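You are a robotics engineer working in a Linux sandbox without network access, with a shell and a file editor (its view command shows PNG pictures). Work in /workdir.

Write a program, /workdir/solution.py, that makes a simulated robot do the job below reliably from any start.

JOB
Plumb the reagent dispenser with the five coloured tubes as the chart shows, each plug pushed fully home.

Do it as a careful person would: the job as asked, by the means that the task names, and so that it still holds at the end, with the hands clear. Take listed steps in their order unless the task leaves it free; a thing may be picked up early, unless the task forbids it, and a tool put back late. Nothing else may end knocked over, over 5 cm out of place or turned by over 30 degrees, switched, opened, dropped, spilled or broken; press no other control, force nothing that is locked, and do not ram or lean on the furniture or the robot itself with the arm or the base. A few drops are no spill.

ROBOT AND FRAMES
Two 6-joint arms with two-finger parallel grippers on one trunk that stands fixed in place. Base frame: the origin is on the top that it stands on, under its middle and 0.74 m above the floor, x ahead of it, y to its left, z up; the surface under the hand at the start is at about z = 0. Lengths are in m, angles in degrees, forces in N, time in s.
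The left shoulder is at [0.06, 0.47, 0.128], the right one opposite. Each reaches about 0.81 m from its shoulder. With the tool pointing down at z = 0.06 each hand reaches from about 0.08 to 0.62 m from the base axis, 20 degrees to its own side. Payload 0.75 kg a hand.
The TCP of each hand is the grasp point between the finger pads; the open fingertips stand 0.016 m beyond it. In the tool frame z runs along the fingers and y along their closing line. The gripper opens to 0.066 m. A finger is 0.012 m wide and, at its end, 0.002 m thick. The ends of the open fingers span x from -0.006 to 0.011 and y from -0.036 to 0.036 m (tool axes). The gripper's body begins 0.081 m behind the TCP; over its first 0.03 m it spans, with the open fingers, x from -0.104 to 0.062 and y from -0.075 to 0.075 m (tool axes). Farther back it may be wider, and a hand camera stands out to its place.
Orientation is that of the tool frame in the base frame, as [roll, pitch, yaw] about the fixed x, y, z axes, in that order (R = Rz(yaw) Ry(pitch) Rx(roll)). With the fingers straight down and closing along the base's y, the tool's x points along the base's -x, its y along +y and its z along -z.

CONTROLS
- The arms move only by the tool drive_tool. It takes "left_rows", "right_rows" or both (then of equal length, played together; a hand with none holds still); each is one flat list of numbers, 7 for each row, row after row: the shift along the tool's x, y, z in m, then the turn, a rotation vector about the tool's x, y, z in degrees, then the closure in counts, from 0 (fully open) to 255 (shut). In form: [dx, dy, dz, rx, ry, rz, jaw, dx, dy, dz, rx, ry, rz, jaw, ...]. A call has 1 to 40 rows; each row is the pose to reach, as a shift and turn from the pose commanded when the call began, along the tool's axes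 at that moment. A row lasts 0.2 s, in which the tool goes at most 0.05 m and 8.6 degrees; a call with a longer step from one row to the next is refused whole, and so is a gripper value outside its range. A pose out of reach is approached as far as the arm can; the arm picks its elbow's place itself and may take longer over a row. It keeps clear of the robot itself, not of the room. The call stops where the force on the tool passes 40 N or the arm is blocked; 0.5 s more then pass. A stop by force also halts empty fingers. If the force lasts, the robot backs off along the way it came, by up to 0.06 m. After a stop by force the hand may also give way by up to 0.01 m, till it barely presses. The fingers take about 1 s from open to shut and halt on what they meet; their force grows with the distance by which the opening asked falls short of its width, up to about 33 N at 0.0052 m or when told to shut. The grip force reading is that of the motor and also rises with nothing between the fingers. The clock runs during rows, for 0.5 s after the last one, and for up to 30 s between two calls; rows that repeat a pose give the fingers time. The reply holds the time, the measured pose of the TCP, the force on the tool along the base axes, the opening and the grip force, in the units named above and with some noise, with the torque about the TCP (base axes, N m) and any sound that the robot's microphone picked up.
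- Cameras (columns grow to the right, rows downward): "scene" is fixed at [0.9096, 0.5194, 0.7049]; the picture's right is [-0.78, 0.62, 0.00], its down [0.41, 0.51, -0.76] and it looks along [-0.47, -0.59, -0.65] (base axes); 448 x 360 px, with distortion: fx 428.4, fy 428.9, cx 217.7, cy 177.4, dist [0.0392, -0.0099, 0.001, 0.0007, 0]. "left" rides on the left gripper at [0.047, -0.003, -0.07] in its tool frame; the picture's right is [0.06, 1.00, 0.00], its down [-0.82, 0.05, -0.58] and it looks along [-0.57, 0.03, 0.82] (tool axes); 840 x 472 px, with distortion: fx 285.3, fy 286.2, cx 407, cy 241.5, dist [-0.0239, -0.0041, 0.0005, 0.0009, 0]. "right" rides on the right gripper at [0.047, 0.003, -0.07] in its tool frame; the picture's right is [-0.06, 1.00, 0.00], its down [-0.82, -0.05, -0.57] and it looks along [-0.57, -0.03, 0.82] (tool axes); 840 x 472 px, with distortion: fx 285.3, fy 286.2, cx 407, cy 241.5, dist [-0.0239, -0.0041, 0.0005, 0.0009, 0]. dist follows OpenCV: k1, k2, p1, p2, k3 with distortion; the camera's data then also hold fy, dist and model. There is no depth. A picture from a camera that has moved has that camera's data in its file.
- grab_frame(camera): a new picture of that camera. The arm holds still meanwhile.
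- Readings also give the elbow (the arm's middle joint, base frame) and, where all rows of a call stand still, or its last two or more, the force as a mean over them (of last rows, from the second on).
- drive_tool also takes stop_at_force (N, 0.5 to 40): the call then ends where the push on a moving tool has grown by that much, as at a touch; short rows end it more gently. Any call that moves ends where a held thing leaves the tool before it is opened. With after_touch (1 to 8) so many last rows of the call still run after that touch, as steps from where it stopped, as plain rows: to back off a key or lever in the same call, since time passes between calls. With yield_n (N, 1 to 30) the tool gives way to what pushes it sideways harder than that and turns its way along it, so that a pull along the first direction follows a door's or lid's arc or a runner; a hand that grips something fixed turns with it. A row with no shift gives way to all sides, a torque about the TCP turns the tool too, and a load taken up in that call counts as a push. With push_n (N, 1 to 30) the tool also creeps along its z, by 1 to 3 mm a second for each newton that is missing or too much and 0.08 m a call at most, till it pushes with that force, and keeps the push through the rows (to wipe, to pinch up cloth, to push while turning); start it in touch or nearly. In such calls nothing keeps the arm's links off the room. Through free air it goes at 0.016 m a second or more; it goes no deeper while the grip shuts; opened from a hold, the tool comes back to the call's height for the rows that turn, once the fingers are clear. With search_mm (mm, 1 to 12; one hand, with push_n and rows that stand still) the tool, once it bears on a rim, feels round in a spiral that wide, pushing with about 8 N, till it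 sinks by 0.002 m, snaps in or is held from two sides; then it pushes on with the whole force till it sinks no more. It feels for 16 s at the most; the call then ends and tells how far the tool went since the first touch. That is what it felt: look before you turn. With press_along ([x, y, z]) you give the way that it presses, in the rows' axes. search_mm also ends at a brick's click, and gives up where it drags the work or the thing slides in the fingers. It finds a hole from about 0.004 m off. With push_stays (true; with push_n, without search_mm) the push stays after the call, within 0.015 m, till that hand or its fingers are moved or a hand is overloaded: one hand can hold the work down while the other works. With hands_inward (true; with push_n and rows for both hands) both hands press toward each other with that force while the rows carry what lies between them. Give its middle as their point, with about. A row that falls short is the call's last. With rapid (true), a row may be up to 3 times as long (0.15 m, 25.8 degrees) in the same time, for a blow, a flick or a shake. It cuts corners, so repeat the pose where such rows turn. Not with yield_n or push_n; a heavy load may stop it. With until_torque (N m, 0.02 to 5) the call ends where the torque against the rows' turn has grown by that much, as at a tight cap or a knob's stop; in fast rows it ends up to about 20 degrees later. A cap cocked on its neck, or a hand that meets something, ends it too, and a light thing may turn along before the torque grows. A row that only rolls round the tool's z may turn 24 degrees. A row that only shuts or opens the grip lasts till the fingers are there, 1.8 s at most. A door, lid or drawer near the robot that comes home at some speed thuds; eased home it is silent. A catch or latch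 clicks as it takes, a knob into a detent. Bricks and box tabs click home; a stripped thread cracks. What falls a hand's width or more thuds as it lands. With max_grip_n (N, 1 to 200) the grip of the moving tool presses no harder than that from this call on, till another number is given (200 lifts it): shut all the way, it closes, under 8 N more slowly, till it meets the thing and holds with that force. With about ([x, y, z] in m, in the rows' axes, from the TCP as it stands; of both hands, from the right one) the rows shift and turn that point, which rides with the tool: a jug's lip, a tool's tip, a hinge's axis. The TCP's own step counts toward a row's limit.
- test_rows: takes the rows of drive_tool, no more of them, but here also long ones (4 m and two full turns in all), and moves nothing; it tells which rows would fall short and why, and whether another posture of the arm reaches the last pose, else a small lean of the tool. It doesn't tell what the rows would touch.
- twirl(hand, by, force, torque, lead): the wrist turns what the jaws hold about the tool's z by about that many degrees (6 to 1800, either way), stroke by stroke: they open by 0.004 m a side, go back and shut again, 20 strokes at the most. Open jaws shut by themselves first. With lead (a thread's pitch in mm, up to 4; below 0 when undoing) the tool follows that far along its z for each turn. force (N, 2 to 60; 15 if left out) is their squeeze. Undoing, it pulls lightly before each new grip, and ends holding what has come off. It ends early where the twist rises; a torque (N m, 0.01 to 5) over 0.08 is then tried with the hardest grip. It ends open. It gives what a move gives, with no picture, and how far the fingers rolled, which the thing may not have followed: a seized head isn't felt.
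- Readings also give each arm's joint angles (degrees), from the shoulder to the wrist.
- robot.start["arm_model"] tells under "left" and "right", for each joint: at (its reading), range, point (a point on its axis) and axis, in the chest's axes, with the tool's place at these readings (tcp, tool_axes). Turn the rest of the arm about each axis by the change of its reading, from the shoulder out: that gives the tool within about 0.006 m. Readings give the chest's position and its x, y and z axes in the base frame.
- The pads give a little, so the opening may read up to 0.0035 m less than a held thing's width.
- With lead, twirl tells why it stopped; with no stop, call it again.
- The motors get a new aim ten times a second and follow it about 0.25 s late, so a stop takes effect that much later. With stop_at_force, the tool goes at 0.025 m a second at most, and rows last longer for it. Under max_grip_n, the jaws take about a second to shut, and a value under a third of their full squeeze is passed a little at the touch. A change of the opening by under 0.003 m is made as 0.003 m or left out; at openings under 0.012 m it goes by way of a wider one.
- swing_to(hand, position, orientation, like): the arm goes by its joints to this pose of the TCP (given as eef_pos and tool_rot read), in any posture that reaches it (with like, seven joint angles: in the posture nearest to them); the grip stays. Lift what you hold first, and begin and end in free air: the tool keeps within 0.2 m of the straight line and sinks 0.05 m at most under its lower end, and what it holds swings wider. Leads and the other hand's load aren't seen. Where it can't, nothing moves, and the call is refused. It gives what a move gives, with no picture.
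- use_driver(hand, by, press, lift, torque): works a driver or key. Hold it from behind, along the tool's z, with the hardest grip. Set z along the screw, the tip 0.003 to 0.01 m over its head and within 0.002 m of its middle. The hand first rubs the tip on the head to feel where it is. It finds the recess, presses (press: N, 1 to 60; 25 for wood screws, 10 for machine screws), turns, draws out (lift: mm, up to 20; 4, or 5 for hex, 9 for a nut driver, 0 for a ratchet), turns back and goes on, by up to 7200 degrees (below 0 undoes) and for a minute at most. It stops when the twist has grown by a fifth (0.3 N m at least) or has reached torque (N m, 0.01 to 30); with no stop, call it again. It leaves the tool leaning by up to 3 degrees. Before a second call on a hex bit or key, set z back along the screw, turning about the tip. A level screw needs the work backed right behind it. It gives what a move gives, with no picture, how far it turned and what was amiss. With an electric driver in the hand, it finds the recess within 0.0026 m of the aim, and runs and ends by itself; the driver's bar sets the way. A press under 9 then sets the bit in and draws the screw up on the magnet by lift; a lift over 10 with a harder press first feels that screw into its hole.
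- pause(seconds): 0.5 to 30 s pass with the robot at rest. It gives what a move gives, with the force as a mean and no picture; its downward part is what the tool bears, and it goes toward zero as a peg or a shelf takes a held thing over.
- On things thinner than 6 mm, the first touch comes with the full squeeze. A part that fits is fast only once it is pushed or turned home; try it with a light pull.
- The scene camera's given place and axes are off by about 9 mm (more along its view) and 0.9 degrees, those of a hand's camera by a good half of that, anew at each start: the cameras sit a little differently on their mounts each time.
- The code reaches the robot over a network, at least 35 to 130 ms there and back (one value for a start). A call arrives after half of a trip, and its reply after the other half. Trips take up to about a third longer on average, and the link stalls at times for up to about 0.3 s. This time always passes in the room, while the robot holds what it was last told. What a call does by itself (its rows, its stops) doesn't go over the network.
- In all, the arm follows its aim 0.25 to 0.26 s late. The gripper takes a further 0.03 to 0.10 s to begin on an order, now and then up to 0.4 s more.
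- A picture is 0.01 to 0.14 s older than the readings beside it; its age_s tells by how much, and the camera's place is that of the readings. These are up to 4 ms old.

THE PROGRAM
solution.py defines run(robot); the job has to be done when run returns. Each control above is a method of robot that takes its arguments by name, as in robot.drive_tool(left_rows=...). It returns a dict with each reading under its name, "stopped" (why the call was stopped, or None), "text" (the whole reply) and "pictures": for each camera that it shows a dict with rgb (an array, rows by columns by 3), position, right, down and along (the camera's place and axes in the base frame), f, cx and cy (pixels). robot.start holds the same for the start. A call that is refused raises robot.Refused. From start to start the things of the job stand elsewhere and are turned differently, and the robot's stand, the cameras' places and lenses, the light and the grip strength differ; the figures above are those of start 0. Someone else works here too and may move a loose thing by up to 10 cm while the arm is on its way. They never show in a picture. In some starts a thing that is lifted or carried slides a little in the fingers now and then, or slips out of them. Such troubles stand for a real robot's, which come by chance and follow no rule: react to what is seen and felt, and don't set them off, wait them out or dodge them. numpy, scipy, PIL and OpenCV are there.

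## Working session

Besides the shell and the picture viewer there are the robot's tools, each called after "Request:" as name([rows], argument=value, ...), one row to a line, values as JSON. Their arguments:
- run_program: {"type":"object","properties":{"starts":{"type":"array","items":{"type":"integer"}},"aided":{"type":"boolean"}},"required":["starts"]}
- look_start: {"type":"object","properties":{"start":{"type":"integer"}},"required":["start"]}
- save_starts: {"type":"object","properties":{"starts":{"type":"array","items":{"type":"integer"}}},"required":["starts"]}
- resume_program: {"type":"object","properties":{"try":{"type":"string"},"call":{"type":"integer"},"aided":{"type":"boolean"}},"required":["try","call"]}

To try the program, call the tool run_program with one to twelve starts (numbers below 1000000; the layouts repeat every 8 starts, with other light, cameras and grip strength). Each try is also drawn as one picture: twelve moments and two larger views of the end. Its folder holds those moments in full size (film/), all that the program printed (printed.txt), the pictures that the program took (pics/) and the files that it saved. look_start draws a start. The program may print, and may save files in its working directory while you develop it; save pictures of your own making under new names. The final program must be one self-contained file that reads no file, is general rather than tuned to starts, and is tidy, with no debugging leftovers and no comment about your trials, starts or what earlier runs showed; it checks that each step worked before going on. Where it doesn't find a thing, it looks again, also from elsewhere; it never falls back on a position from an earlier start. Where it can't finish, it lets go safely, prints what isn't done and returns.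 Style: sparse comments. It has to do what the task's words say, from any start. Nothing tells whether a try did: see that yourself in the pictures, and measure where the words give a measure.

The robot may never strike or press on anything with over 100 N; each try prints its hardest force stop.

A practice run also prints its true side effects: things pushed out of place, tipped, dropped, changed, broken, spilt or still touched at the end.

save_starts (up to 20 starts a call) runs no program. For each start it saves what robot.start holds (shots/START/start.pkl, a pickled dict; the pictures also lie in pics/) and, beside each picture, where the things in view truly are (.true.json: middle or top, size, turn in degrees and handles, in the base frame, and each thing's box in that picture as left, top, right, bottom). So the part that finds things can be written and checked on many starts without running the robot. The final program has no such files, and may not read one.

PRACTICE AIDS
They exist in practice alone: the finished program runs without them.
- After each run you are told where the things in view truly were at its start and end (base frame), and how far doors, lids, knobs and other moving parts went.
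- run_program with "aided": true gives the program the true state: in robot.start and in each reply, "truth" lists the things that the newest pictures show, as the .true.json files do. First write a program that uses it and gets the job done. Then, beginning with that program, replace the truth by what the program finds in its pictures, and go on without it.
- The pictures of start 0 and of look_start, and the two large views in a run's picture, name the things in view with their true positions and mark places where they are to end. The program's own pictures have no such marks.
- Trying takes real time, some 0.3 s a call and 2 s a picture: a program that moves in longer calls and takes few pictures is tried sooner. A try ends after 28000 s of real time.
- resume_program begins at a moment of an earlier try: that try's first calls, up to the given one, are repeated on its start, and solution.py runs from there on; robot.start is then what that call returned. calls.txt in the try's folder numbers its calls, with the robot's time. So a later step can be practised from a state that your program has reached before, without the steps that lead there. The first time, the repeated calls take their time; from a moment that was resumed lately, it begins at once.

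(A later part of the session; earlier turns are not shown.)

```bash
cd /workdir; cat src/p9_job.py
```

```text
# ---------------------------------------------------------------- the job

PROBES = 0.001 * np.array([(-0.5, 0), (-2, 0), (1.2, 0), (-0.5, 0), (-3.3, 0), (2.6, 0), (-1, 1.5), (-1, -1.5), (0.5, 0)])
FORCES = (8, 11, 14, 17, 20, 23, 26)
PLUG_GAP = (0.0115, 0.0175)
CATCHING_GAP = 0.036


class Tube:
    """What is known of one tube; `ports` tells which arm takes which port, in their order."""

    def __init__(self, colour, ports, plugs):
        self.colour, self.ports, self.missed, self.regrips = colour, ports, [], 0
        a, b = (mouth(port) for port in ports.values())
        self.middle = (a + b) / 2
        self.place = plugs[0].frame.p if plugs else self.middle * [0, 1, 0] + [0.14, 0, 0]
        self.length = 0.23 + 0.77 * abs(a[1] - b[1])
        self.between_tails, self.tether = self.length - 2 * norm(TAIL), self.length - 0.1

    def partner(self, port):
        return next(other for other in self.ports.values() if other != port)

    def arm_for(self, port):
        return next(arm for arm, own in self.ports.items() if own == port)


class Job:
    def __init__(self, robot):
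        self.link = Link(robot)
        self.arms = [Arm(self.link, side) for side in SIDES]
        self.room = Room(self.arms)
        self.survey, self.planner = Survey(self.link, self.room), Planner(self.room)
        self.tubes, self.unsure = [], {}

    # ---- taking hold and letting go

    def grab(self, arm, plug):
        expected = arm.tool.inverse() @ plug.frame
        arm.grip(0)
        if not PLUG_GAP[0] < arm.gap < PLUG_GAP[1]:
            raise Trouble("the fingers did not close on the plug")
        arm.held = Plug(plug.colour, plug_frame(expected.p * [1, 0, 1], expected.R[:, 2] * [1, 0, 1], expected.R[:, 0]))
        arm.leans = [arm.held.lean]

    def close_in(self, arm, plug, frame, grasp, last=0.02):
        """From a stand-off, homes in on the plug by eye and takes it; the last look is from `last` metres back."""
        first = None
        for back in (0.05, 0.02, last, last, last):
            arm.settle((frame @ grasp).back(back), 0.002, 1 if back else 2)
            before, plug = plug, follow_plug(plug, arm.look())
            if plug is None or (plug.lying and (norm(plug.frame.p - before.frame.p) > 0.009 or angle(plug.axis, before.axis) > 20)):
                raise Trouble("the plug is no longer where it was")
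            first = first or plug
            if norm(plug.frame.p - first.frame.p) > 0.035:
                raise Trouble("the plug moves away from the hand")
            frame = plug_frame(plug.frame.p, plug.axis * [1, 1, not plug.lying], frame.R[:, 0])
            if back == last and norm(plug.frame.p - before.frame.p) < 0.004:
                break
        arm.settle(frame @ grasp, tries=2)
        self.grab(arm, plug)

    @staticmethod
    def inspect(arm):
        """Measures how the plug sits in the fingers, unless it is hidden; returns the picture."""
        view, colour = arm.look(), arm.held.colour
        if arm.gap < PLUG_GAP[0]:
            raise Trouble("the plug slipped out of the fingers")
        own = view.at(arm.mount)
        own.mask = np.zeros_like(view.mask)
        fit = fit_held(own, arm.held)
        if fit.match > 0.37:
            # The camera sees the plug side on, so one picture can misjudge its lean.
            plug = Plug(colour, fit.frame)
            arm.leans = arm.leans[-2:] + [plug.lean]
            arm.held = Plug(colour, refine_plug([own], colour, plug.tipped(np.median(arm.leans)).frame, 0.003, 1, (3, 2, 2), True).frame)
        return view

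    def takers(self, tube):
        """The port for which each arm would take a loose plug of the tube."""
        seated = self.seated(tube)
        if not seated:
            return tube.ports
        port = tube.partner(seated[0])
        return {arm: port for arm in self.arms if arm is tube.arm_for(port) or self.planner.seat_room(arm, grasp_pose(), port, seated[0]) > 0.003}

    def suits(self, tube, arm, grasp, well=False):
        """Whether the arm can plug in what it holds with this grasp; `well` asks for about as good a grasp as any."""
        port = self.takers(tube).get(arm)
        if port is None:
            return False
        spare, best = (self.planner.seat_room(arm, one, port, tube.partner(port)) for one in (grasp, grasp_pose()))
        return spare > -0.001 and (not well or (41 < angle(grasp.R[:, 2], UP) < 68 and spare > min(0.002, best - 0.004)))

    def ways_to_pick(self, tube, plugs):
        ways, takers = [], self.takers(tube)
        for arm, plug in itertools.product(self.arms, plugs):
            others = [Post((0, 0), BODY_RADIUS, (-0.012, 0.02), p.frame) for p in plugs if p is not plug]
            missed = sum(norm(plug.frame.p - place) < 0.015 for place in tube.missed)
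            port = takers.get(arm) or next(iter(takers.values()))
            for cost, frame, grasp in self.planner.grasps_for(arm, plug, port, tube.partner(port), others=others)[:8]:
                ways.append((cost + missed * (2 + 2 * self.room.random.random()), arm, plug, frame, grasp))
        return sorted(ways, key=lambda way: way[0])

    def pick(self, tube, choosy=False):
        """Takes a loose plug of the tube; when `choosy`, only if it is soon found and can be gripped well enough to be plugged in."""
        ways, seated = [], self.seated(tube)
        for plugs in itertools.islice(self.survey.search(tube.colour, tube.place), 4 if choosy else None):
            if seated and plugs:
                plugs = plugs[:1]
                self.room.thicket.span(tube.colour, [seat_frame(seated[0], 0).out(TAIL), plugs[0].frame.out(TAIL)], tube.between_tails)
                for view in self.survey.views:
                    self.room.thicket.carve(view, self.room.screens())
            if ways := self.ways_to_pick(tube, plugs):
                break
        ways = [way for way in ways if not choosy or self.suits(tube, way[1], way[-1])]
        for _, arm, plug, frame, grasp in ways[:4]:
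            self.survey.make_way(arm)
            path = self.room.route({arm: arm.chain.solve((frame @ grasp).back(0.05))})
            if path is not None:
                break
        else:
            raise Trouble("no loose plug within reach")
        self.room.thicket.drop(tube.colour)
        tube.place = plug.frame.p
        tube.missed.append(plug.frame.p)
        sides = finger_room(frame, [other for other in plugs if other is not plug]) if grasp.R[1, 1] ** 2 > 0.99 else (OPEN / 2,) * 2
        arm.grip(sum(sides))
        follow([arm], path)
        self.close_in(arm, plug, frame, grasp.shifted([0, (sides[1] - sides[0]) / 2, 0]))
        tube.missed.pop()
        arm.slide(arm.tool.back(0.02).shifted(0.02 * UP))
        self.inspect(arm)

    def reins(self, tube, arm):
        """A test for paths of the arm that keeps the tube slack, where its other end is fixed or held."""
        other = self.room.other(arm)
        ends = [seat_frame(port, 0).out(TAIL) for port in self.seated(tube)] + ([other.tail(other.q)] if other.held else [])
        if not ends:
            return None
        most = max(tube.tether - 0.015, norm(arm.tail(arm.q) - ends[0]) + 0.004)
        return lambda paths: most - norm(arm.tail(paths[arm]) - ends[0])

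    def lay_down(self, tube, arm):
        """Puts the held plug on the table; unless the other hand has the tube too, so that it can be gripped well from there."""
        reins, seated, other = self.reins(tube, arm), self.seated(tube), self.room.other(arm)
        if not reins and arm.tool.p[2] < 0.8 * tube.length:
            with contextlib.suppress(Trouble):
                self.dangle(tube, arm)
        origin = other.tail(other.q) if other.held else mouth(seated[0]) if seated else tube.place
        takers = [] if other.held else self.takers(tube)
        tools = self.planner.resting_poses(arm, takers, origin, (0.55 if reins else 0.9) * tube.length, self.survey.litter)
        slack = (tool for tool in tools if not reins or reins({arm: arm.chain.solve(tool)}) > 0.01)
        for tool in itertools.islice(slack, 10):
            path = self.room.route({arm: arm.chain.solve(tool.shifted(0.03 * UP))}, leeway=reins, effort=150)
            if path is not None:
                break
        else:
            raise Trouble("no room to lay the plug down")
        follow([arm], path, 0.025)
        arm.settle(tool, 0.002, 2)
        tube.place = arm.tool.out(PAD) * [1, 1, 0]
        self.let_go(arm)
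        self.withdraw(arm)

    def hand_over(self, tube, arm):
        """Leaves the tube to the other hand, so that this one can take its plug afresh."""
        tube.regrips += 1
        if self.room.other(arm).tool.p[2] - arm.tool.p[2] < 0.6 * tube.length:
            self.lay_down(tube, arm)
        else:
            tube.place = arm.tool.out(PAD)
            tube.missed.append(tube.place)
            self.let_go(arm)

    @staticmethod
    def let_go(arm):
        arm.grip(0.027)
        arm.slide(arm.tool.back(0.035), 0.012)

    def withdraw(self, arm):
        """Draws the hand out from under the tube that it has let go of, as straight back as there is room."""
        ways = []
        for k, (back, up) in enumerate(((0.07, 0), (0.06, 0.025), (0.045, 0.05), (0.03, 0.07), (0, 0.08))):
            path = arm.chain.solve(arm.tool.line_to(arm.tool.back(back).shifted(up * UP)))
            if arm.chain.slack(path).min() > -2 and self.room.clearance(arm, path).min() > min(self.room.clearance(arm, arm.q) - 0.002, 0.005):
                ways.append((0.3 * k + 100 * self.room.brush(arm, path).sum(-1).mean(), path))
        if ways:
            follow([arm], min(ways, key=lambda way: way[0])[1][:, None], 0.02)

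    def give_way(self, tube, arm):
        """Parks the empty hand without taking it through the tube."""
        ends = [seat_frame(port, 0).out(TAIL) for port in self.seated(tube)] + [other.tail(other.q) for other in self.holders()]
        if len(ends) == 2:
            self.room.thicket.span(tube.colour, ends, tube.between_tails)
        elif self.holders():
            self.room.thicket.span(tube.colour, [ends[0], tube.place], norm(ends[0] - tube.place) + 0.01)
        try:
            self.survey.park(arm)
        finally:
            if len(self.seated(tube)) < 2:
                self.room.thicket.drop(tube.colour)

    # ---- getting the second plug into the other hand

    def hoist(self, holder, goal):
        """Rises to the goal's height as steeply as it can, so that the tube is not dragged over the others."""
        shoulder = holder.chain.shoulder.p
        for part in (0, 0.25, 0.5, 0.75):
            place = goal.p + (1 - part) * (holder.tool.p - goal.p) * [1, 1, 0]
            q = holder.chain.solve(Pose(place, rz(heading(place - shoulder) - heading(goal.p - shoulder)) @ goal.R))
            able = holder.chain.slack(q) > 0 and self.room.clearance(holder, q) > 0.02
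            path = self.room.route({holder: q}, 0.03, effort=0) if able and norm(place - goal.p) > 0.05 else None
            if path is not None:
                follow([holder], path, 0.025)
                return

    def plugging_posture(self, tube, arm):
        port = tube.ports[arm]
        return arm.chain.solve(self.planner.best_seat(arm, port, grasp_pose(), tube.partner(port))[0] @ grasp_pose())

    def present(self, tube, holder, rotations, offsets):
        """Holds the tube so that its free plug hangs where the other hand can get at it."""
        near = self.plugging_posture(tube, self.room.other(holder))
        for tool, place in self.planner.hanging_holds(holder, rotations, offsets, tube.middle, near, tube.missed)[:6]:
            q = holder.chain.solve(tool)
            if self.room.route({holder: q}, 0.03) is not None:
                if tool.p[2] > holder.tool.p[2] + 0.08:
                    self.hoist(holder, tool)
                self.room.go({holder: q}, 0.025, margin=0.03)
                tube.place = place
                return
        raise Trouble("no room to let the tube hang")

    def dangle(self, tube, holder):
        g = grid(yaw=np.arange(-120, 121, 15), pitch=(-15, 0, 15, 30, 50), roll=np.arange(0, 360, 30))
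        rotations = rz(g["yaw"]) @ ry(90 + g["pitch"]) @ rz(g["roll"])
        rotations = rotations[(rotations @ holder.held.axis)[:, 2] > -0.05]
        axes = rotations @ holder.held.axis
        bend = np.radians(angle(axes, UP))[:, None] / 2
        hang = (0.15 * (1 - np.cos(bend)) - tube.length) * UP - 0.11 * np.sin(bend) * level(heading(axes))
        self.present(tube, holder, rotations, rotations @ holder.held.frame.p + hang)

    def still_view(self, arm, view, colour):
        """Waits till the tube has stopped swinging; returns a picture from where the arm is."""
        for seconds in (0.5, 8, 8, 8, 8):
            self.link.wait(seconds)
            before, view = view, arm.look()
            if np.sum((view.layer(colour) > 0.6) & (before.gaps(colour) > 2.5)) < 25:
                break
        return view

    def spot_hanging(self, tube, catcher, place, near):
        """The plug that hangs near this place, and the course of its tube."""
        holder = self.room.other(catcher)
        top = holder.tail(holder.q)
        tools, cost = self.planner.catch_costs(catcher, place, near)
        best = tools[np.argmin(cost)]
        facing, views = heading(best.R[:, 2]), []
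        self.room.hanging = [Post(place[:2], 0.05, (0, top[2]))]
        for wide, rise in ((40, 0), (45, 0), (60, 0), (90, 0.08), (180, 0.08)):
            postures = self.room.viewpoints(catcher, place + rise * UP, (0.2, 0.27), (20, 55), (facing - wide, facing + wide), 4000, catcher.chain.solve(best), wide)
            eyes = [view.pose.p for view in views] + [9 * UP]
            view = self.survey.view(catcher, postures[cdist((catcher.chain.tool(postures) @ catcher.mount).p, eyes).min(1) > 0.07])
            if view is not None:
                views = views[-2:] + [view if views else self.still_view(catcher, view, tube.colour)]
                for plug in self.survey.plugs_in(views, tube.colour) if views[1:] else []:
                    hangs = norm(plug.frame.p - top) < tube.length and plug.frame.p[2] < top[2] - 0.06
                    if hangs and (rise or norm((plug.frame.p - place)[:2]) < 0.1):
                        self.room.hanging = []
                        return plug, hanging_tube(views, plug, top)
        raise Trouble("the free plug was not found")

    def take_hanging(self, tube, holder, catcher):
        port, near = tube.ports[catcher], self.plugging_posture(tube, catcher)
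        for good in (4.5, 7, np.inf):
            plug, cord = self.spot_hanging(tube, catcher, tube.place, near)
            ways = [] if plug.lying else self.planner.grasps_for(catcher, plug, port, tube.partner(port), cord=cord, near=near)
            self.room.hanging = [cord, Post(plug.frame.p[:2], 0.012, (0, plug.frame.p[2]))]
            paths = ((self.room.route({catcher: catcher.chain.solve((frame @ grasp).back(0.05))}), frame, grasp) for cost, frame, grasp in ways[:4] if cost < good)
< truncated lines 282-286 >
...         turns = rz(np.arange(-45, 46, 15))
            offset = plug.frame.p - holder.tool.p - 0.03 * UP * (plug.frame.p[2] < 0.03)
            self.survey.park(catcher)
            self.room.hanging = []
            self.present(tube, holder, turns @ holder.tool.R, turns @ offset)
        else:
            raise Trouble("the free plug is out of reach")
        path, frame, grasp = way
        catcher.grip(CATCHING_GAP)
        follow([catcher], path)
        try:
            self.close_in(catcher, plug, frame, grasp, last=0)
        except Trouble:
            catcher.grip(CATCHING_GAP)
            catcher.slide(catcher.tool.back(0.05))
            raise

    def catch(self, tube, holder):
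        """Lets the tube hang from one hand and takes its free plug with the other."""
        catcher = self.room.other(holder)
        self.give_way(tube, catcher)
        self.dangle(tube, holder)
        try:
            self.take_hanging(tube, holder, catcher)
        except Trouble:
            tube.missed.append(tube.place)
            self.survey.make_way(holder)
            raise
        finally:
            self.room.hanging = []
        for arm in self.arms:
            self.inspect(arm)
        tube.tether = max(norm(holder.tail(holder.q) - catcher.tail(catcher.q)), 0.6 * tube.length)

    # ---- plugging in

    def carry(self, tube, first):
        """Takes the first arm's plug over its port, while the other hand follows with its own as near as it may."""
        second, port = self.room.other(first), tube.ports[first]
        later = tube.partner(port)
        seat, _ = self.planner.best_seat(first, port, first.grasp, later, first.q)
        hover = (seat @ first.grasp).shifted(HOVER * UP)
        busy = first.chain.solve(Pose([hover.p + 0.02 * UP, hover.p - HOVER * UP, hover.back(0.06).p], [hover.R] * 3))

        def reins(limit, paths):
            """The tube stays slack, and neither hand turns its camera's side to the other, for the tube would wind round it."""
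            spare = [tube.tether + 0.004 - norm(first.tail(paths[first]) - second.tail(paths[second]))]
            for arm, other in ((first, second), (second, first)):
                side = unit((arm.chain.tool(paths[arm]).inverse() @ Pose(other.tail(paths[other]))).p)[:, 0]
                spare.append(0.1 * (max(limit, *side[[0, -1]] + 0.05) - side))
            return np.min(spare, 0)

        postures = self.planner.waiting_postures(second, later, port, busy, tube.tether)
        for limit, drag, count in ((0.15, 0.0005, 4), (0.5, 0.0005, 4), (0.5, 0.0015, 3), (1, 0.0015, 5)):
            for q in postures[:count]:
                path = self.room.route({first: busy[0], second: q}, leeway=functools.partial(reins, limit), most_drag=drag)
                if path is not None:
                    follow([first, second], path, 0.025)
                    return seat
        raise Trouble("no clear way to the ports")

    def follow_on(self, tube, arm, port):
        """Takes the second plug of a tube over its port."""
        seat, _ = self.planner.best_seat(arm, port, arm.grasp, tube.partner(port), arm.q)
        self.room.go({arm: arm.chain.solve((seat @ arm.grasp).shifted((HOVER + 0.02) * UP))}, 0.025, leeway=self.reins(tube, arm))
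        return seat

    def locate(self, arm, port):
        """What has to be put before the arm's poses to make them true near this port."""
        view = self.inspect(arm)
        body = Post((0, 0), BODY_RADIUS + 0.001, (-0.02, BODY_HALF + 0.001))
        nose = Post((0, 0), NOSE.radius + 0.001, (0, NOSE.z[1] + 0.001))
        fit = sight_port(view, port, self.room.plugged, [part.placed(arm.tool @ arm.held.frame) for part in (body, nose)])
        return fit.frame @ view.pose.inverse() if fit.found > 14 else Pose()

    def align(self, arm, port, seat):
        """Brings the plug's nose over the bore by eye; returns the seat and the tool's pose for it, as the arm's readings have them."""
        home = seat @ arm.grasp
        for attempt in range(5):
            arm.settle(home.shifted(HOVER * UP), 0.001, 2)
            goal = self.locate(arm, port).inverse() @ seat
            tilt = (goal @ arm.grasp).step_to(arm.tool)[3:]
            # The plug has some play between the pads, so the last of its tilt is only halved.
            tip = goal.out(NOSE.z[1] * UP)
            home = Pose(tip, turn(tilt * (0.5 if attempt else 0))) @ (goal @ arm.grasp).shifted(-tip)
            miss = (arm.tool @ arm.held.frame).out(NOSE.z[1] * UP) - tip - HOVER * UP
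            if norm(miss) < 0.0035 and norm(tilt) < np.radians(4 + 1.5 * attempt):
                return goal, home
        raise Trouble(f"the plug could not be lined up with {port}")

    @staticmethod
    def height(arm, goal):
        return (arm.tool @ arm.held.frame).p[2] - goal.p[2]

    def find_bore(self, arm, port, seat):
        """Feels for the bore with light pushes till the nose is in it; returns the seat as the arm's own readings have it."""
        for attempt, (ahead, aside) in enumerate(PROBES):
            if attempt % 3 == 0:
                goal, aligned = self.align(arm, port, seat)
            home = aligned.shifted(goal.R @ [-ahead, aside, 0])
            arm.settle(home.shifted(0.013 * UP), 0.0007, 2)
            arm.press(home.shifted(0.01 * UP), 1)
            arm.press(home.shifted(0.0085 * UP), 4)
            if 0.0082 < self.height(arm, goal) < 0.0102:
                arm.press(home.shifted(0.0075 * UP), 7)
            if self.height(arm, goal) < 0.0082:
                self.inspect(arm)
                if angle(arm.tool.R @ arm.held.axis, -UP) > 18:
                    raise Trouble("the plug has tipped in the fingers")
                if self.height(arm, goal) < 0.0092:
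                    return goal
        raise Trouble(f"the bore of {port} was not found")

    def insert(self, tube, arm, port, seat):
        self.link.heard, tube.place = "", mouth(port) * [0, 1, 0] + [0.06, 0, 0]
        try:
            goal = self.find_bore(arm, port, seat)
        except Trouble:
            arm.slide(arm.tool.shifted(0.02 * UP))
            raise
        self.room.plugged[port], self.unsure[port] = tube.colour, arm
        self.push_home(arm, port, goal, fresh=True)

    def push_home(self, arm, port, goal, fresh=False):
        """Pushes harder and harder, lets go and checks by eye; a plug that is `fresh` in its port has to be heard to snap home."""
        home = goal @ arm.grasp
        home = home.shifted((arm.tool.p - home.p) * [1, 1, 0])
        try:
            for force in FORCES:
                if "snap" not in self.link.heard and self.height(arm, goal) > -0.004:
                    arm.press(home.shifted(max(self.height(arm, goal) - 0.003, -0.001) * UP), force)
            arm.press(arm.tool, 0)
        finally:
            self.let_go(arm)
        height, _ = self.examine(arm, port)
        self.withdraw(arm)
        snapped = "snap" in self.link.heard
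        if not (snapped if height is None else height < HOME and (snapped or not fresh)):
            raise Trouble(f"the plug in {port} is not home")
        del self.unsure[port]

    def examine(self, arm, port):
        """How far the plug in the port is from home (None if unseen), and the correction for the arm's poses."""
        view = arm.look()
        true = view.at(sight_port(view, port, self.room.plugged, []).frame)
        return standing_height(true, port, self.room.plugged[port]), true.pose @ view.pose.inverse()

    def retake(self, tube, arm, port):
        """Grips the plug that is in the port; returns its seat as the arm's own readings have it."""
        seat, _ = self.planner.best_seat(arm, port, grasp_pose(), tube.partner(port), arm.q)
        if not self.room.other(arm).held:
            self.survey.make_way(arm)
        arm.grip(0.027)
        self.room.go({arm: arm.chain.solve((seat @ grasp_pose()).back(0.04))})
        height, correction = self.examine(arm, port)
        goal = correction.inverse() @ seat
        plug = Plug(tube.colour, goal.shifted(max(height or 0, 0) * UP))
        arm.settle((plug.frame @ grasp_pose()).back(0.015), 0.002, 1)
        arm.settle(plug.frame @ grasp_pose(), tries=2)
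        try:
            self.grab(arm, plug)
        except Trouble:
            if height is None and arm.gap < PLUG_GAP[0]:
                self.forget(port)
            self.let_go(arm)
            raise
        self.link.heard = ""
        return goal

    def forget(self, port):
        del self.room.plugged[port]
        self.unsure.pop(port, None)

    def unplug(self, tube, arm, port):
        if port.startswith("bottle"):
            raise Trouble(f"pulling the plug would lift {port}")
        goal = self.retake(tube, arm, port)
        self.unsure[port], start = arm, arm.tool
        for force in FORCES:
            arm.press(start.shifted((self.height(arm, goal) + 0.003) * UP), -force)
            if self.height(arm, goal) > 0.008:
                break
        else:
            self.let_go(arm)
            raise Trouble(f"the plug in {port} does not come out")
        self.forget(port)
        arm.slide(start.shifted(0.035 * UP), 0.01)
        self.inspect(arm)

    # ---- the course of the work

    def seated(self, tube):
        return [port for port in tube.ports.values() if port in self.room.plugged]

    def holders(self):
        return [arm for arm in self.arms if arm.held]

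    def done(self, tube):
        return all(port in self.room.plugged and port not in self.unsure for port in tube.ports.values())

    def advance(self, tube, stuck):
        """Does the next step for the tube from whatever state it is in; when `stuck` there, goes a step back instead."""
        seated, holders = self.seated(tube), self.holders()
        unsure = [port for port in seated if port in self.unsure]
        poor = [arm for arm in holders if stuck or not self.suits(tube, arm, arm.grasp, not seated and tube.regrips < 2)]
        if unsure and not stuck:
            self.push_home(self.unsure[unsure[0]], unsure[0], self.retake(tube, self.unsure[unsure[0]], unsure[0]))
        elif unsure:
            self.unplug(tube, self.unsure.pop(unsure[0]), unsure[0])
        elif seated and holders:
            self.give_way(tube, self.room.other(holders[0]))
            if poor:
                self.lay_down(tube, holders[0])
            else:
                port = tube.partner(seated[0])
                self.insert(tube, holders[0], port, self.follow_on(tube, holders[0], port))
        elif seated and stuck and not seated[0].startswith("bottle"):
            self.unplug(tube, tube.arm_for(seated[0]), seated[0])
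        elif not holders:
            self.pick(tube, choosy=bool(seated) and not seated[0].startswith("bottle"))
        elif len(holders) == 2 and poor:
            self.hand_over(tube, min(poor, key=lambda arm: arm.tool.p[2]))
        elif len(holders) == 2:
            arm, port = next(iter(tube.ports.items()))
            self.insert(tube, arm, port, self.carry(tube, arm))
        elif stuck:
            self.lay_down(tube, holders[0])
            tube.missed.append(tube.place + BODY_FLAT * UP)
        else:
            self.catch(tube, holders[0])

    def recover(self, tube):
        """Notes which hands have lost their plugs, and opens them."""
        self.room.hanging = []
        if len(self.seated(tube)) < 2:
            self.room.thicket.drop(tube.colour)
        for arm in self.arms:
            if arm.jaw == 255 and not (arm.held and arm.gap > PLUG_GAP[0]):
                with contextlib.suppress(Trouble):
                    arm.grip(OPEN)

    def plumb(self, tube):
        failures, setbacks, tube.regrips = collections.Counter(), 0, 0
        for _ in range(30):
            if self.done(tube) or setbacks >= 12:
                break
            state = len(self.seated(tube)), len(self.holders()), sum(port in self.unsure for port in tube.ports.values())
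            stuck = failures[state] >= (5 if state == (0, 1, 0) else 2)
            try:
                self.advance(tube, stuck)
                failures[state] = 0
            except Trouble as trouble:
                print(f"{tube.colour} tube: {trouble}")
                failures[state], setbacks = 0 if stuck else failures[state] + 1, setbacks + 1
                self.recover(tube)
        self.clear_hands(tube)

    def clear_hands(self, tube):
        for arm in self.holders():
            try:
                self.lay_down(tube, arm)
            except Trouble:
                with contextlib.suppress(Trouble):
                    arm.grip(OPEN)
        for arm in self.arms + self.arms:
            with contextlib.suppress(Trouble):
                self.give_way(tube, arm)

    def trace(self):
        """Learns anew where the fitted tubes run."""
        for tube in self.tubes:
            self.room.thicket.drop(tube.colour)
            if len(self.seated(tube)) == 2:
                self.room.thicket.span(tube.colour, [seat_frame(port, 0).out(TAIL) for port in self.seated(tube)], tube.between_tails)
        with contextlib.suppress(Trouble):
            self.survey.trace()

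    def check_ports(self):
        """Marks as unsure the plugs that aren't seen to be home."""
        for port, height in self.survey.gauge().items():
            if height is not None and height > HOME:
                self.unsure[port] = next(tube.arm_for(port) for tube in self.tubes if port in tube.ports.values())

    def prepare(self):
        for last in (False, False, True):
            try:
                wanted = self.survey.begin()
                break
            except Trouble:
                if last:
                    raise
        plugs, stacked = self.survey.find_tubes()
        self.tubes = [Tube(colour, ports, plugs[colour]) for colour, ports in self.planner.schedule(wanted, plugs, stacked)]

    def work(self):
        self.prepare()
        for _ in range(3):
            for tube in self.tubes:
                if not self.done(tube):
                    self.plumb(tube)
                    self.trace()
            self.check_ports()
            if all(self.done(tube) for tube in self.tubes):
                return

    def retire(self):
        for tube in self.tubes:
            if any(arm.held.colour == tube.colour for arm in self.holders()):
                self.clear_hands(tube)
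        for arm in self.arms + self.arms:
            with contextlib.suppress(Trouble):
                self.survey.park(arm)


def run(robot):
    job = Job(robot)
    try:
        job.work()
    except (Trouble, ValueError, IndexError) as trouble:
        print(f"Stopped: {trouble}")
    job.retire()
    missing = [colour for colour in COLOURS if not any(tube.colour == colour and job.done(tube) for tube in job.tubes)]
    print(f"Not plumbed: {', '.join(missing)}" if missing else "All five tubes are plumbed.")
```

```bash
cd /workdir; cat src/p4_plugs.py src/p5_arm.py
```

```text
# ---------------------------------------------------------------- plugs in pictures

def hexagon(z):
    return BODY_RADIUS * level(30 + 60 * np.arange(6)) + z * UP


def plug_edges(eye, colour, near=False):
    """The outline of a plug for an eye at this place in the plug's frame; from near, its facets and its nose too."""
    ring = hexagon(0)
    following = np.roll(ring, -1, 0)
    facing = unit(ring + following) @ eye > BODY_RADIUS * np.cos(np.pi / 6)
    outline, creases = [], []
    for k in range(6):
        line = (ring[k] + np.linspace(-0.85, 0.85, 12)[:, None] * BODY_HALF * UP, np.tile(UP, (12, 1)))
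        if facing[k] or facing[k - 1]:
            (outline if facing[k] != facing[k - 1] else creases).append(line)
        for end in (-1, 1):
            line = (ring[k] + np.linspace(0.12, 0.88, 8)[:, None] * (following[k] - ring[k]) + end * BODY_HALF * UP,
                    np.tile(unit(following[k] - ring[k]), (8, 1)))
            if facing[k] != (end * eye[2] > BODY_HALF):
                outline.append(line)
            elif facing[k] and end * eye[2] > BODY_HALF + 0.06 * norm(eye):
                creases.append(line)
    hull = Post((0, 0), BODY_RADIUS + 0.0005, (-BODY_HALF - 0.001, BODY_HALF + 0.001))
    tail = Post((0, 0), SLEEVE.radius + 0.0008, (SLEEVE.z[0] - 0.004, SLEEVE.z[1]))
    tube = Post((0, 0), TUBE_RADIUS + 0.001, (SLEEVE.z[0] - 0.01, SLEEVE.z[0] - 0.0005))
    layer = f"{colour} tint" if near else colour

    def against(edges, *parts):
        return edges.only(~hidden_by(parts, eye, eye + 3 * (edges.points - eye)))

    body = against(Edges(*map(np.vstack, zip(*outline or [(np.zeros((0, 3)),) * 2])), np.zeros(3), layer, 1), tail)
    groups = [body.only(~NOSE.hides(eye, body.points)), against(Edges(*post_outline(SLEEVE, eye, 20), layer, 1, 0.5), hull, tube)]
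    if near:
        groups.append(against(Edges(*post_outline(NOSE, eye, 20), WHITE, 0, 0.5), hull))
        groups += [Edges(*line, np.zeros(3), SHADE, 0, 0.7) for line in creases]
    return groups


def plug_frame(centre, axis, top=UP):
    """A plug with this axis and with a flat toward `top`; arrays allowed."""
    axis = unit(axis)
    y = unit(np.cross(axis, top) + [0, 1e-9, 0])
    return Pose(centre, np.stack([np.cross(y, axis), y, axis], -1))


class Plug:
    """`clutter` tells how much of other tubes lies where fingers would close on the plug."""

    def __init__(self, colour, frame, clutter=0.0):
        self.colour, self.frame, self.clutter = colour, frame, clutter

    @property
    def axis(self):
        return self.frame.R[:, 2]

    @property
    def lean(self):
        """For a held plug, the angle from the fingers to its nose, toward the camera."""
        return np.degrees(np.arctan2(self.axis[0], self.axis[2]))

    def tipped(self, lean):
        return Plug(self.colour, Pose(self.frame.p, ry(lean - self.lean) @ self.frame.R))

    @property
    def lying(self):
        return self.frame.p[2] < 0.0105 and abs(self.axis[2]) < 0.15


PATCH = np.stack(np.meshgrid(*[np.arange(-24, 25) * 0.001] * 2), -1)


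def plug_templates(axes):
    """Weights on PATCH that favour a plug's colour inside its silhouette; the axes are given in the patch's frame."""
    along = unit(axes[:, :2] + 1e-6)[:, None, None]
    flat, deep = norm(axes[:, :2])[:, None, None], axes[:, 2, None, None]
    u, v = np.sum(PATCH * along, -1), np.abs(PATCH[..., 0] * along[..., 1] - PATCH[..., 1] * along[..., 0])

    def part(z, radius, grown=0.0):
        bulge = np.abs(deep) * np.sqrt(np.maximum(radius ** 2 - v * v, 0)) + grown
        return (v < radius + grown) & (u > z[0] * flat - bulge) & (u < z[1] * flat + bulge)

    body, near = (part((-BODY_HALF, BODY_HALF), 0.0075, grown) for grown in (0, 0.004))
    sleeve, nose = part(SLEEVE.z, SLEEVE.radius) & ~body, part(NOSE.z, NOSE.radius) & (~body | (deep < 0))
    weights = np.select([nose, body, sleeve, near & ~part((-0.03, 0), 0.0045)], [-2.0, 1.0, 2.0, -1.0], 0)
    return (weights / np.abs(weights).sum((1, 2), keepdims=True)).reshape(len(axes), -1).astype(np.float32)


def plug_scores(view, colour, centres, axes, screens=DISPENSER[1:6]):
    """How well a plug matches at each of these nearby centres with each axis, from -1 to 1."""
    ray = unit(centres[0] - view.pose.p)
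    right = unit(np.cross(view.pose.R[:, 1], ray))
    basis = np.array([right, np.cross(ray, right), ray])
    points = centres[:, None] + PATCH.reshape(-1, 2) @ basis[:2]
    uv = view.project(points)
    shown = view.shows(uv) & ~hidden_by(screens, view.pose.p, points[0] - 0.02 * ray)
    return (shown * (2 * sample(view.layer(colour), uv).clip(0, 1) - 1)).astype(np.float32) @ plug_templates(axes @ basis.T).T


def blobs(view, colour):
    """Rays through the thick patches of the colour, each with the distance at which it would be a plug."""
    thick = cv2.distanceTransform(((view.layer(colour) > 0.5) & ~view.mask).astype(np.uint8), cv2.DIST_L2, 5)
    thick = cv2.GaussianBlur(thick, (0, 0), 1.5)
    rows, columns = np.nonzero((thick >= cv2.dilate(thick, np.ones((7, 7)))) & (thick > 2.5))
    uv, radii, keep = np.c_[columns, rows].astype(float), thick[rows, columns], []
    for k in np.argsort(-radii)[:200]:
        if all(norm(uv[k] - uv[j]) > 1.3 * radii[j] for j in keep):
            keep.append(k)
    if not keep:
        return []
    rays = view.rays(uv[keep])
    return list(zip(rays, BODY_FLAT * view.focal[0] / radii[keep] / (rays @ view.pose.R[:, 2]) ** 1.5))


def plug_places(views, colour, possible, decoys):
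    """Where plugs may be: where a blob's ray meets the table, or the ray of a blob in another view."""
    def fits(distance, expected):
        return 0.55 < distance / expected < 1.6

    rays = [(view.pose.p, ray, far) for view in views for ray, far in blobs(view, colour)
            if far < 0.9 and all(norm(np.cross(ray, spot - view.pose.p)) > radius for spot, radius in decoys)]
    places = [eye + ray * (BODY_FLAT - eye[2]) / ray[2] for eye, ray, far in rays if ray[2] < -0.15 and fits((BODY_FLAT - eye[2]) / ray[2], far)]
    for (a, u, u_far), (b, v, v_far) in itertools.combinations(rays, 2):
        if norm(a - b) > 0.02 and u @ v < 0.99:
            s, t = np.linalg.lstsq(np.c_[u, -v], b - a, rcond=None)[0]
            middle = (a + s * u + b + t * v) / 2
            if fits(s, u_far) and fits(t, v_far) and norm(a + s * u - middle) < 0.004 and middle[2] > 0.012:
                places.append(middle)
    kept = []
    for place in places:
        if possible(place) and all(norm(place - k) > 0.005 for k in kept):
            kept.append(place)
    return kept


def match_plug(views, colour, place):
    """The best plug near the place, with its score in each view."""
    lying = place[2] < 0.012
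    g = grid(yaw=np.arange(0, 360, 10 if lying else 15), dip=(0,) if lying else (-25, 0, 20, 40, 58, 72, 84))
    axes = (rz(g["yaw"]) @ ry(g["dip"]))[..., 0]
    g = grid(x=(0, -2, 2, -4, 4), y=(0, -2, 2, -4, 4), z=(0,) if lying else (0, -3, 3))
    centres = place + 0.001 * np.c_[g["x"], g["y"], g["z"]]
    scores = np.array([plug_scores(view, colour, centres, axes) for view in views])
    i, j = np.unravel_index(np.argmax(scores.sum(0)), scores.shape[1:])
    return plug_frame(centres[i], axes[j]), scores[:, i, j]


def refine_plug(views, colour, frame, metres, degrees, reaches=(5, 4, 3, 2, 2), near=False):
    """Fits a plug's outline; the leeway is given along and about the plug's own axes."""
    axes = np.kron(np.eye(2), frame.R)
    return fit_frame(views, lambda eye: plug_edges(eye, colour, near), frame, frame.p, axes @ spread(metres, degrees) @ axes.T, reaches)


def refine_any_roll(views, colour, frame, metres, degrees):
    """The better of two close fits: with the hexagon as it is, and turned by half a facet."""
    rough = refine_plug(views, colour, frame, metres, degrees, (8, 6, 4)).frame
    return max((refine_plug(views, colour, rough @ Pose(R=rz(roll)), metres, degrees, (4, 4, 3, 2, 2), True) for roll in (0, 30)),
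               key=lambda fit: fit.match)


def fit_held(view, plug):
    """A close fit of the plug in the fingers, for a view that stands in the tool's frame."""
    along = plug.frame.p + 0.001 * np.array([0, -2, 2, -4, 4, -6, 6, -9, 9])[:, None] * plug.axis
    start = Pose(along[np.argmax(plug_scores(view, plug.colour, along, plug.axis[None], ()))], plug.frame.R)
    rough = refine_plug([view], plug.colour, start, 0.003, 2, (8, 6, 4)).frame
    fits = [refine_plug([view], plug.colour, Pose(rough.p, ry(tip) @ rough.R @ rz(roll)), 0.003, 10, (4, 3, 2, 2, 1.5), True)
            for tip in (0, -12, 12) for roll in (0, 30)]
    return max(fits, key=lambda fit: fit.match - 0.004 * angle(fit.frame.R[:, 2], plug.axis))


def clutter(view, colour, frame):
    g = grid(y=np.arange(-18, 19, 1.5), z=np.arange(-12, 13, 2))
    points = frame.out(0.001 * np.c_[np.full(len(g["y"]), -4), g["y"], g["z"]])
    own = Post((0, 0), BODY_RADIUS + 0.002, (-0.02, 0.02), frame).hides(view.pose.p, points)
    uv = view.project(points)
    return sum(np.mean((sample(view.layer(name), uv) > 0.5) & ~(own & (name == colour))) for name in COLOURS)


def find_plugs(views, colour, possible, screens, decoys):
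    """The plugs of the colour at places that pass the test `possible` and aren't behind the screens, the clearest first.

    `decoys` are the middles and radii of other things of that colour.
    """
    found = []
    for place in plug_places(views, colour, possible, decoys):
        seeing = [view for view in views if view.shows(view.project(place), 6) and not hidden_by(screens, view.pose.p, place[None])[0]]
        if seeing:
            frame, scores = match_plug(seeing, colour, place)
            if scores.max() > 0.5 and np.sum(scores > 0.35) >= (1 if place[2] < 0.012 else 2):
                found.append((scores.sum(), Plug(colour, frame), [view for view, score in zip(seeing, scores) if score > 0.35]))
    plugs = []
    for _, plug, seeing in sorted(found, key=lambda item: -item[0] - 0.1 * item[1].lying):
        eye = seeing[0].pose.p
        if all(norm(np.cross(unit(p.frame.p - eye), plug.frame.p - eye)) > 0.011 for p in plugs):
            leeway = ((0.001, 0.002, 0.002), (8, 3, 3)) if plug.lying else (0.003, (12, 12, 20))
            frame = refine_plug(seeing, colour, plug.frame, *leeway).frame
            plugs.append(Plug(colour, frame, min(clutter(view, colour, frame) for view in seeing)))
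    return plugs


def follow_plug(plug, view):
    """The plug as one more picture shows it, or None if it has gone."""
    g = grid(x=np.arange(-12, 13, 2), y=np.arange(-12, 13, 2))
    shifts = 0.001 * np.c_[g["x"], g["y"]] @ (np.eye(3)[:2] if plug.lying else view.pose.R.T[:2])
    centres = plug.frame.p + shifts[np.argsort(norm(shifts))]
    axes = (rz(np.array([0, -10, 10, -20, 20]) * plug.lying) @ plug.frame.R)[..., 2]
    scores = plug_scores(view, plug.colour, centres, axes)
    i, j = np.unravel_index(np.argmax(scores), scores.shape)
    if scores[i, j] < 0.35:
        return None
    if plug.lying:
        start = plug_frame(centres[i] * [1, 1, 0] + BODY_FLAT * UP, axes[j] * [1, 1, 0])
        return Plug(plug.colour, refine_plug([view], plug.colour, start, (0.0005, 0.003, 0.003), (8, 1, 3), (8, 6, 4, 3, 2)).frame)
    return Plug(plug.colour, refine_any_roll([view], plug.colour, Pose(centres[i], plug.frame.R), 0.005, (4, 4, 20)).frame)


def hanging_tube(views, plug, top, length=0.15, step=0.007):
    """The course of the tube by which the plug hangs from `top`: traced near the plug, and straight from there."""
    gaps = [view.gaps(plug.colour) for view in views]
    kicks = 0.22 * np.array(list(itertools.product((-1, 0, 1), repeat=3)))
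    lines, costs = plug.frame.out([(SLEEVE.z[0] + step) * UP, SLEEVE.z[0] * UP])[None], np.zeros(1)
    for _ in range(int(length / step)):
        ahead = unit(lines[:, -1:] - lines[:, -2:-1])
        ways = unit(ahead + kicks)
        tips = lines[:, -1:] + step * ways
        costs = costs[:, None] + 4 * norm(ways - ahead) ** 2 - ways[..., 2]
        for view, gap in zip(views, gaps):
            uv = view.project(tips)
            costs += np.where(view.shows(uv), sample(gap, uv).clip(0, 6), 1.0)
        order = np.argsort(costs, axis=None)
        _, first = np.unique(np.round(tips.reshape(-1, 3)[order] / 0.001), axis=0, return_index=True)
        line, kick = np.unravel_index(order[np.sort(first)[:500]], costs.shape)
        lines, costs = np.concatenate([lines[line], tips[line, kick, None]], 1), costs[line, kick]
    return Cord(np.vstack([lines[0], dense(np.array([lines[0, -1], top]), step)]))


def seat_frame(port, degrees):
    """The frame of a plug that is home in the port, with its x toward this heading."""
    x = level(degrees)
    return plug_frame(mouth(port) + BODY_HALF * UP + 0 * x, 0 * x - UP, x)


def standing_height(view, port, colour):
    """How far the plug in the port is from being home, or None if the picture shows none there."""
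    seat = seat_frame(port, heading(view.pose.p - mouth(port)))
    centres = seat.p + 0.001 * np.arange(10)[:, None] * UP
    scores = plug_scores(view, colour, centres, -UP[None])
    fit = refine_any_roll([view], colour, Pose(centres[np.argmax(scores)], seat.R), (0.0003, 0.0003, 0.003), (1, 1, 20))
    return fit.frame.p[2] - seat.p[2] if scores.max() > 0.3 and fit.share > 0.3 else None


def crossings(view, screens):
    """For each two colours, how many pixels show the first between two stretches of the second, down on the table."""
    g = grid(heading=np.arange(0, 180, 12), metres=(0.006, 0.009, 0.013))
    steps, counts = level(g["heading"]) * g["metres"][:, None], collections.Counter()
    for upper in COLOURS:
        uv = np.argwhere((view.layer(upper) > 0.6) & ~view.mask)[:, ::-1]
        if len(uv):
            places = view.on_level(uv, 0.006)
            places = places[(BENCH.distance(places) < 0) & (norm(places - view.pose.p) < 0.45)]
            places = places[~hidden_by(screens, view.pose.p, places)]
            ahead, behind = (view.project(places[:, None] + sign * steps) for sign in (-1, 1))
            for lower in COLOURS:
                between = (sample(view.layer(lower), ahead) > 0.6) & (sample(view.layer(lower), behind) > 0.6)
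                counts[upper, lower] += (upper != lower) * int(between.any(1).sum())
    return counts


# ---------------------------------------------------------------- the arms

class Trouble(Exception):
    """A step that did not work."""


class Link:
    """Calls the robot; keeps its newest readings and what it has heard."""

    def __init__(self, robot):
        self.robot, self.readings, self.heard = robot, dict(robot.start), ""

    def call(self, name, **arguments):
        try:
            reply = getattr(self.robot, name)(**arguments)
        except self.robot.Refused as refusal:
            raise Trouble(f"{name} was refused: {refusal}") from refusal
        self.readings.update(reply)
        self.heard += "".join(line for line in reply["text"].splitlines() if line.startswith("heard"))
        return reply

    def picture(self, camera):
        return View(self.call("grab_frame", camera=camera)["pictures"][camera])

    def wait(self, seconds):
        self.call("pause", seconds=seconds)


def whitener(info, floor):
    return np.linalg.cholesky(np.linalg.inv(np.linalg.inv(info + np.eye(6)) + np.linalg.inv(floor))).T


class Arm:
    """One arm with its camera. Poses are true ones in the dispenser's frame; postures are joint readings."""

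    def __init__(self, link, side):
        self.link, self.side = link, side
        self.nominal = self.chain = Chain(link.robot.start, side)
        first = View(link.robot.start["pictures"][side])
        self.given_mount = self.mount = self.nominal.tool(self.q).inverse() @ first.pose
        self.finger_views, self.finger_fit, self.wide_view = [first.at(self.mount)], None, None
        self.first_shoulder, self.sightings, self.errors = self.nominal.shoulder, [], np.zeros(17)
        self.aim, self.bias, self.load, self.jaw, self.held, self.leans = None, np.zeros(6), 0, 0, None, []

    def reading(self, name):
        return self.link.readings[f"{self.side}_{name}"]

    @property
    def q(self):
        """The posture; the pose's readings give it more finely than those of the joints."""
        joints = np.array(self.reading("joint angles"))[REAL_JOINTS]
        q = self.nominal.solve(Pose(self.reading("eef_pos"), Rotation.from_euler("xyz", self.reading("tool_rot"), degrees=True).as_matrix()))
        return q if np.abs(wrap(q - joints)).max() < 10 else joints

    @property
    def gap(self):
        return float(self.reading("width"))

    @property
    def tool(self):
        return self.chain.tool(self.q)

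    @property
    def grasp(self):
        """The tool's pose in the frame of the held plug, whose x is taken toward the hand."""
        return plug_frame(self.held.frame.p, self.held.axis, -UP).inverse()

    def tail(self, q):
        """Where the tube is, a little behind the held plug."""
        return (self.chain.tool(q) @ self.held.frame @ Pose(TAIL)).p

    def stand_in(self, frame):
        self.first_shoulder = frame.inverse() @ self.nominal.shoulder
        self.sightings, self.errors = [], np.zeros(17)
        self.chain = self.nominal.changed(self.first_shoulder, np.zeros(6))

    def look(self):
        view = self.link.picture(self.side)
        if len(self.finger_views) < 4 and self.jaw == 0:
            self.finger_views.append(view.at(self.given_mount))
            self.finger_fit = sight_fingers(self.finger_views, self.gap)
            self.mount = self.finger_fit.frame
        view.pose = self.tool @ self.mount
        mask_fingers(view, self.mount, self.gap, 2)
        if self.jaw == 0:
            self.wide_view = view
        return view

    def outlook(self, q):
        """A view that tells what the camera would have in its picture in this posture."""
        return self.wide_view.at(self.chain.tool(q) @ self.mount)

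    def sight(self, view, plugged=()):
        """Puts the view where the dispenser shows it to be and learns from that; tells whether it could."""
        metres, degrees = ((0.015, 4.0), (0.008, 2.5), (0.005, 1.5), (0.002, 0.5))[min(len(self.sightings), 3)]
        fit = sight_dispenser(view, metres, degrees, plugged)
        if fit.found < 120 or fit.share < 0.5:
            return False
        view.pose = fit.frame
        self.sightings.append((self.q, fit.frame, whitener(fit.info, spread(0.001, 0.15))))
        self.calibrate()
        return True

    def calibrate(self):
        """Fits the shoulder's place, the joints' offsets and the camera's mount to all sightings."""
        postures, poses, weights = zip(*self.sightings)
        seen = Pose([pose.p for pose in poses], [pose.R for pose in poses])
        sigma = np.r_[0.02, 0.02, 0.002, np.radians([0.15, 0.15, 3]), 1, 1, 2.5, 2.5, 2.5]
        fingers = whitener(25 * self.finger_fit.info + spread(0.01, 0.4), spread(0.0003, 0.1))

        def model(x):
            return self.nominal.changed(self.first_shoulder.nudged(x[:6]), np.r_[0, x[6:11]]), self.finger_fit.frame.nudged(x[11:])

        def misfit(x):
            chain, mount = model(x)
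            eye = chain.tool(np.array(postures)) @ mount
            steps = np.c_[seen.p - eye.p, turn_vector(seen.R @ np.swapaxes(eye.R, 1, 2))]
            return np.r_[apply(np.array(weights), steps).ravel(), x[:11] / sigma, fingers @ x[11:]]

        self.errors = least_squares(misfit, self.errors, x_scale=np.r_[sigma, [0.002] * 6], loss="soft_l1", f_scale=2, max_nfev=12).x
        self.chain, self.mount = model(self.errors)

    def anchor(self):
        """Rows count from the commanded pose; where that is unknown, the present one is commanded."""
        if self.aim is None:
            self.aim, self.load = self.q - self.chain.slop(self.q)[0], 0
            pose = self.nominal.tool(self.aim)
            with contextlib.suppress(Trouble):
                if not self.link.call("swing_to", hand=self.side, position=pose.p.tolist(), like=np.insert(self.aim, 2, 0).tolist(),
                                      orientation=Rotation.from_matrix(pose.R).as_euler("xyz", degrees=True).tolist())["stopped"]:
                    return
            self.aim = self.q

    def rows(self, aims):
        steps = self.nominal.tool(self.aim).inverse() @ self.nominal.tool(aims)
        return np.c_[steps.p, np.degrees(turn_vector(steps.R)), np.full(len(aims), self.jaw)].ravel().tolist()

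    def aims_for(self, path):
        """Aims that make the soft joints follow the postures."""
        sag, band = self.chain.slop(path)
        moves = np.diff(np.vstack([self.q, path]), axis=0)
        lead, leads = (self.aim - self.load - self.q + sag[0] + self.bias).clip(-band[0], band[0]), []
        for move, limit in zip(moves, band):
            lead = (lead + 6 * move).clip(-limit, limit)
            leads.append(lead)
        return path - sag - self.bias + np.array(leads)

    def straight(self, pose):
        path = self.chain.solve(self.tool.line_to(pose))
        if self.chain.slack(path).min() < min(self.chain.slack(self.q), 0) - 3:
            raise Trouble("a pose is out of reach")
        return path

    def slide(self, pose, pace=0.02):
        follow([self], self.straight(pose)[:, None], pace)

    def settle(self, pose, tolerance=0.0007, tries=3):
        """Goes straight to the pose and corrects what the joints fall short of."""
        for _ in range(tries):
            self.slide(pose, 0.01)
            if norm(self.tool.p - pose.p) < tolerance:
                break

    def press(self, pose, force):
        """Heads for the pose while the held plug is pushed down with this extra force."""
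        self.anchor()
        corners = np.array([self.q, self.chain.solve(pose)])
        if np.isnan(corners).any():
            raise Trouble("a pose is out of reach")
        path = paced([self], corners[:, None], 0.001, 1.0)[:, 0]
        path = np.vstack([path, path[-1:].repeat(max(3 - len(path), 1), 0)])
        load = self.chain.give(self.q, self.held.frame.p, -force * UP)
        loads = self.load + (load - self.load) * np.minimum(np.arange(1, len(path) + 1) / 3, 1)[:, None]
        aims, self.load = self.aims_for(path) + loads, load
        drive([self], aims[:, None])

    def grip(self, gap):
        self.anchor()
        jaw = int(np.clip(255 * (1 - gap / FULL_GAP), 0, 255))
        if jaw != self.jaw or abs(self.gap - gap) > 0.02:
            self.jaw, self.held = jaw, None
            drive([self], self.aim[None, None])


def drive(arms, aims):
    """Plays the aims (rows x arms x joints). Where the arms don't get there, the commanded poses are unknown."""
    if np.isnan(aims).any():
        raise Trouble("a pose is out of reach")
    for part in np.array_split(aims, (len(aims) + 39) // 40):
        reply = arms[0].link.call("drive_tool", **{f"{arm.side}_rows": arm.rows(part[:, k]) for k, arm in enumerate(arms)})
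        astray = "out of reach" in reply["text"] or any((np.abs(aim - arm.q) - np.abs(arm.load)).max() > 8 for arm, aim in zip(arms, part[-1]))
        for arm, aim in zip(arms, part[-1]):
            arm.aim = None if reply["stopped"] or astray else aim
        if reply["stopped"] or astray:
            raise Trouble(f"the arm did not get to its pose: {reply['stopped'] or 'it fell short'}")


def paced(arms, path, pace, degrees=6.5):
    """The path (rows x arms x joints) in rows of at most `pace` metres, without its first one."""
    fine, cost = dense(path, 1.0), 1e-9
    for k, arm in enumerate(arms):
        tools = arm.chain.tool(fine[:, k])
        turns = np.degrees(norm(turn_vector(tools.R[1:] @ np.swapaxes(tools.R[:-1], 1, 2))))
        cost = np.maximum(cost, np.maximum(norm(np.diff(tools.p, axis=0)) / pace, turns / degrees))
    cost = np.r_[0, np.cumsum(cost)]
    marks = np.linspace(0, cost[-1], int(cost[-1]) + 2)[1:]
    return np.apply_along_axis(lambda joint: np.interp(marks, cost, joint), 0, fine)


def follow(arms, path, pace=0.035):
    """Takes the arms through the postures (rows x arms x joints) together."""
    if np.isnan(path).any():
        raise Trouble("a pose is out of reach")
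    for arm in arms:
        arm.anchor()
    path = paced(arms, np.concatenate([[[arm.q for arm in arms]], path]), pace)
    aims = np.stack([np.vstack([arm.aim, arm.aims_for(path[:, k])]) for k, arm in enumerate(arms)], 1)
    drive(arms, np.concatenate([paced(arms, aims[k:k + 2], 0.048, 8.3) for k in range(len(path))]))
    for k, arm in enumerate(arms):
        off, arm.load = arm.q - path[-1, k], 0
        if np.abs(off[:3]).max() > 1.2:
            arm.aim = None
        else:
            arm.bias = (arm.bias + 0.3 * off).clip(-0.4, 0.4)
```

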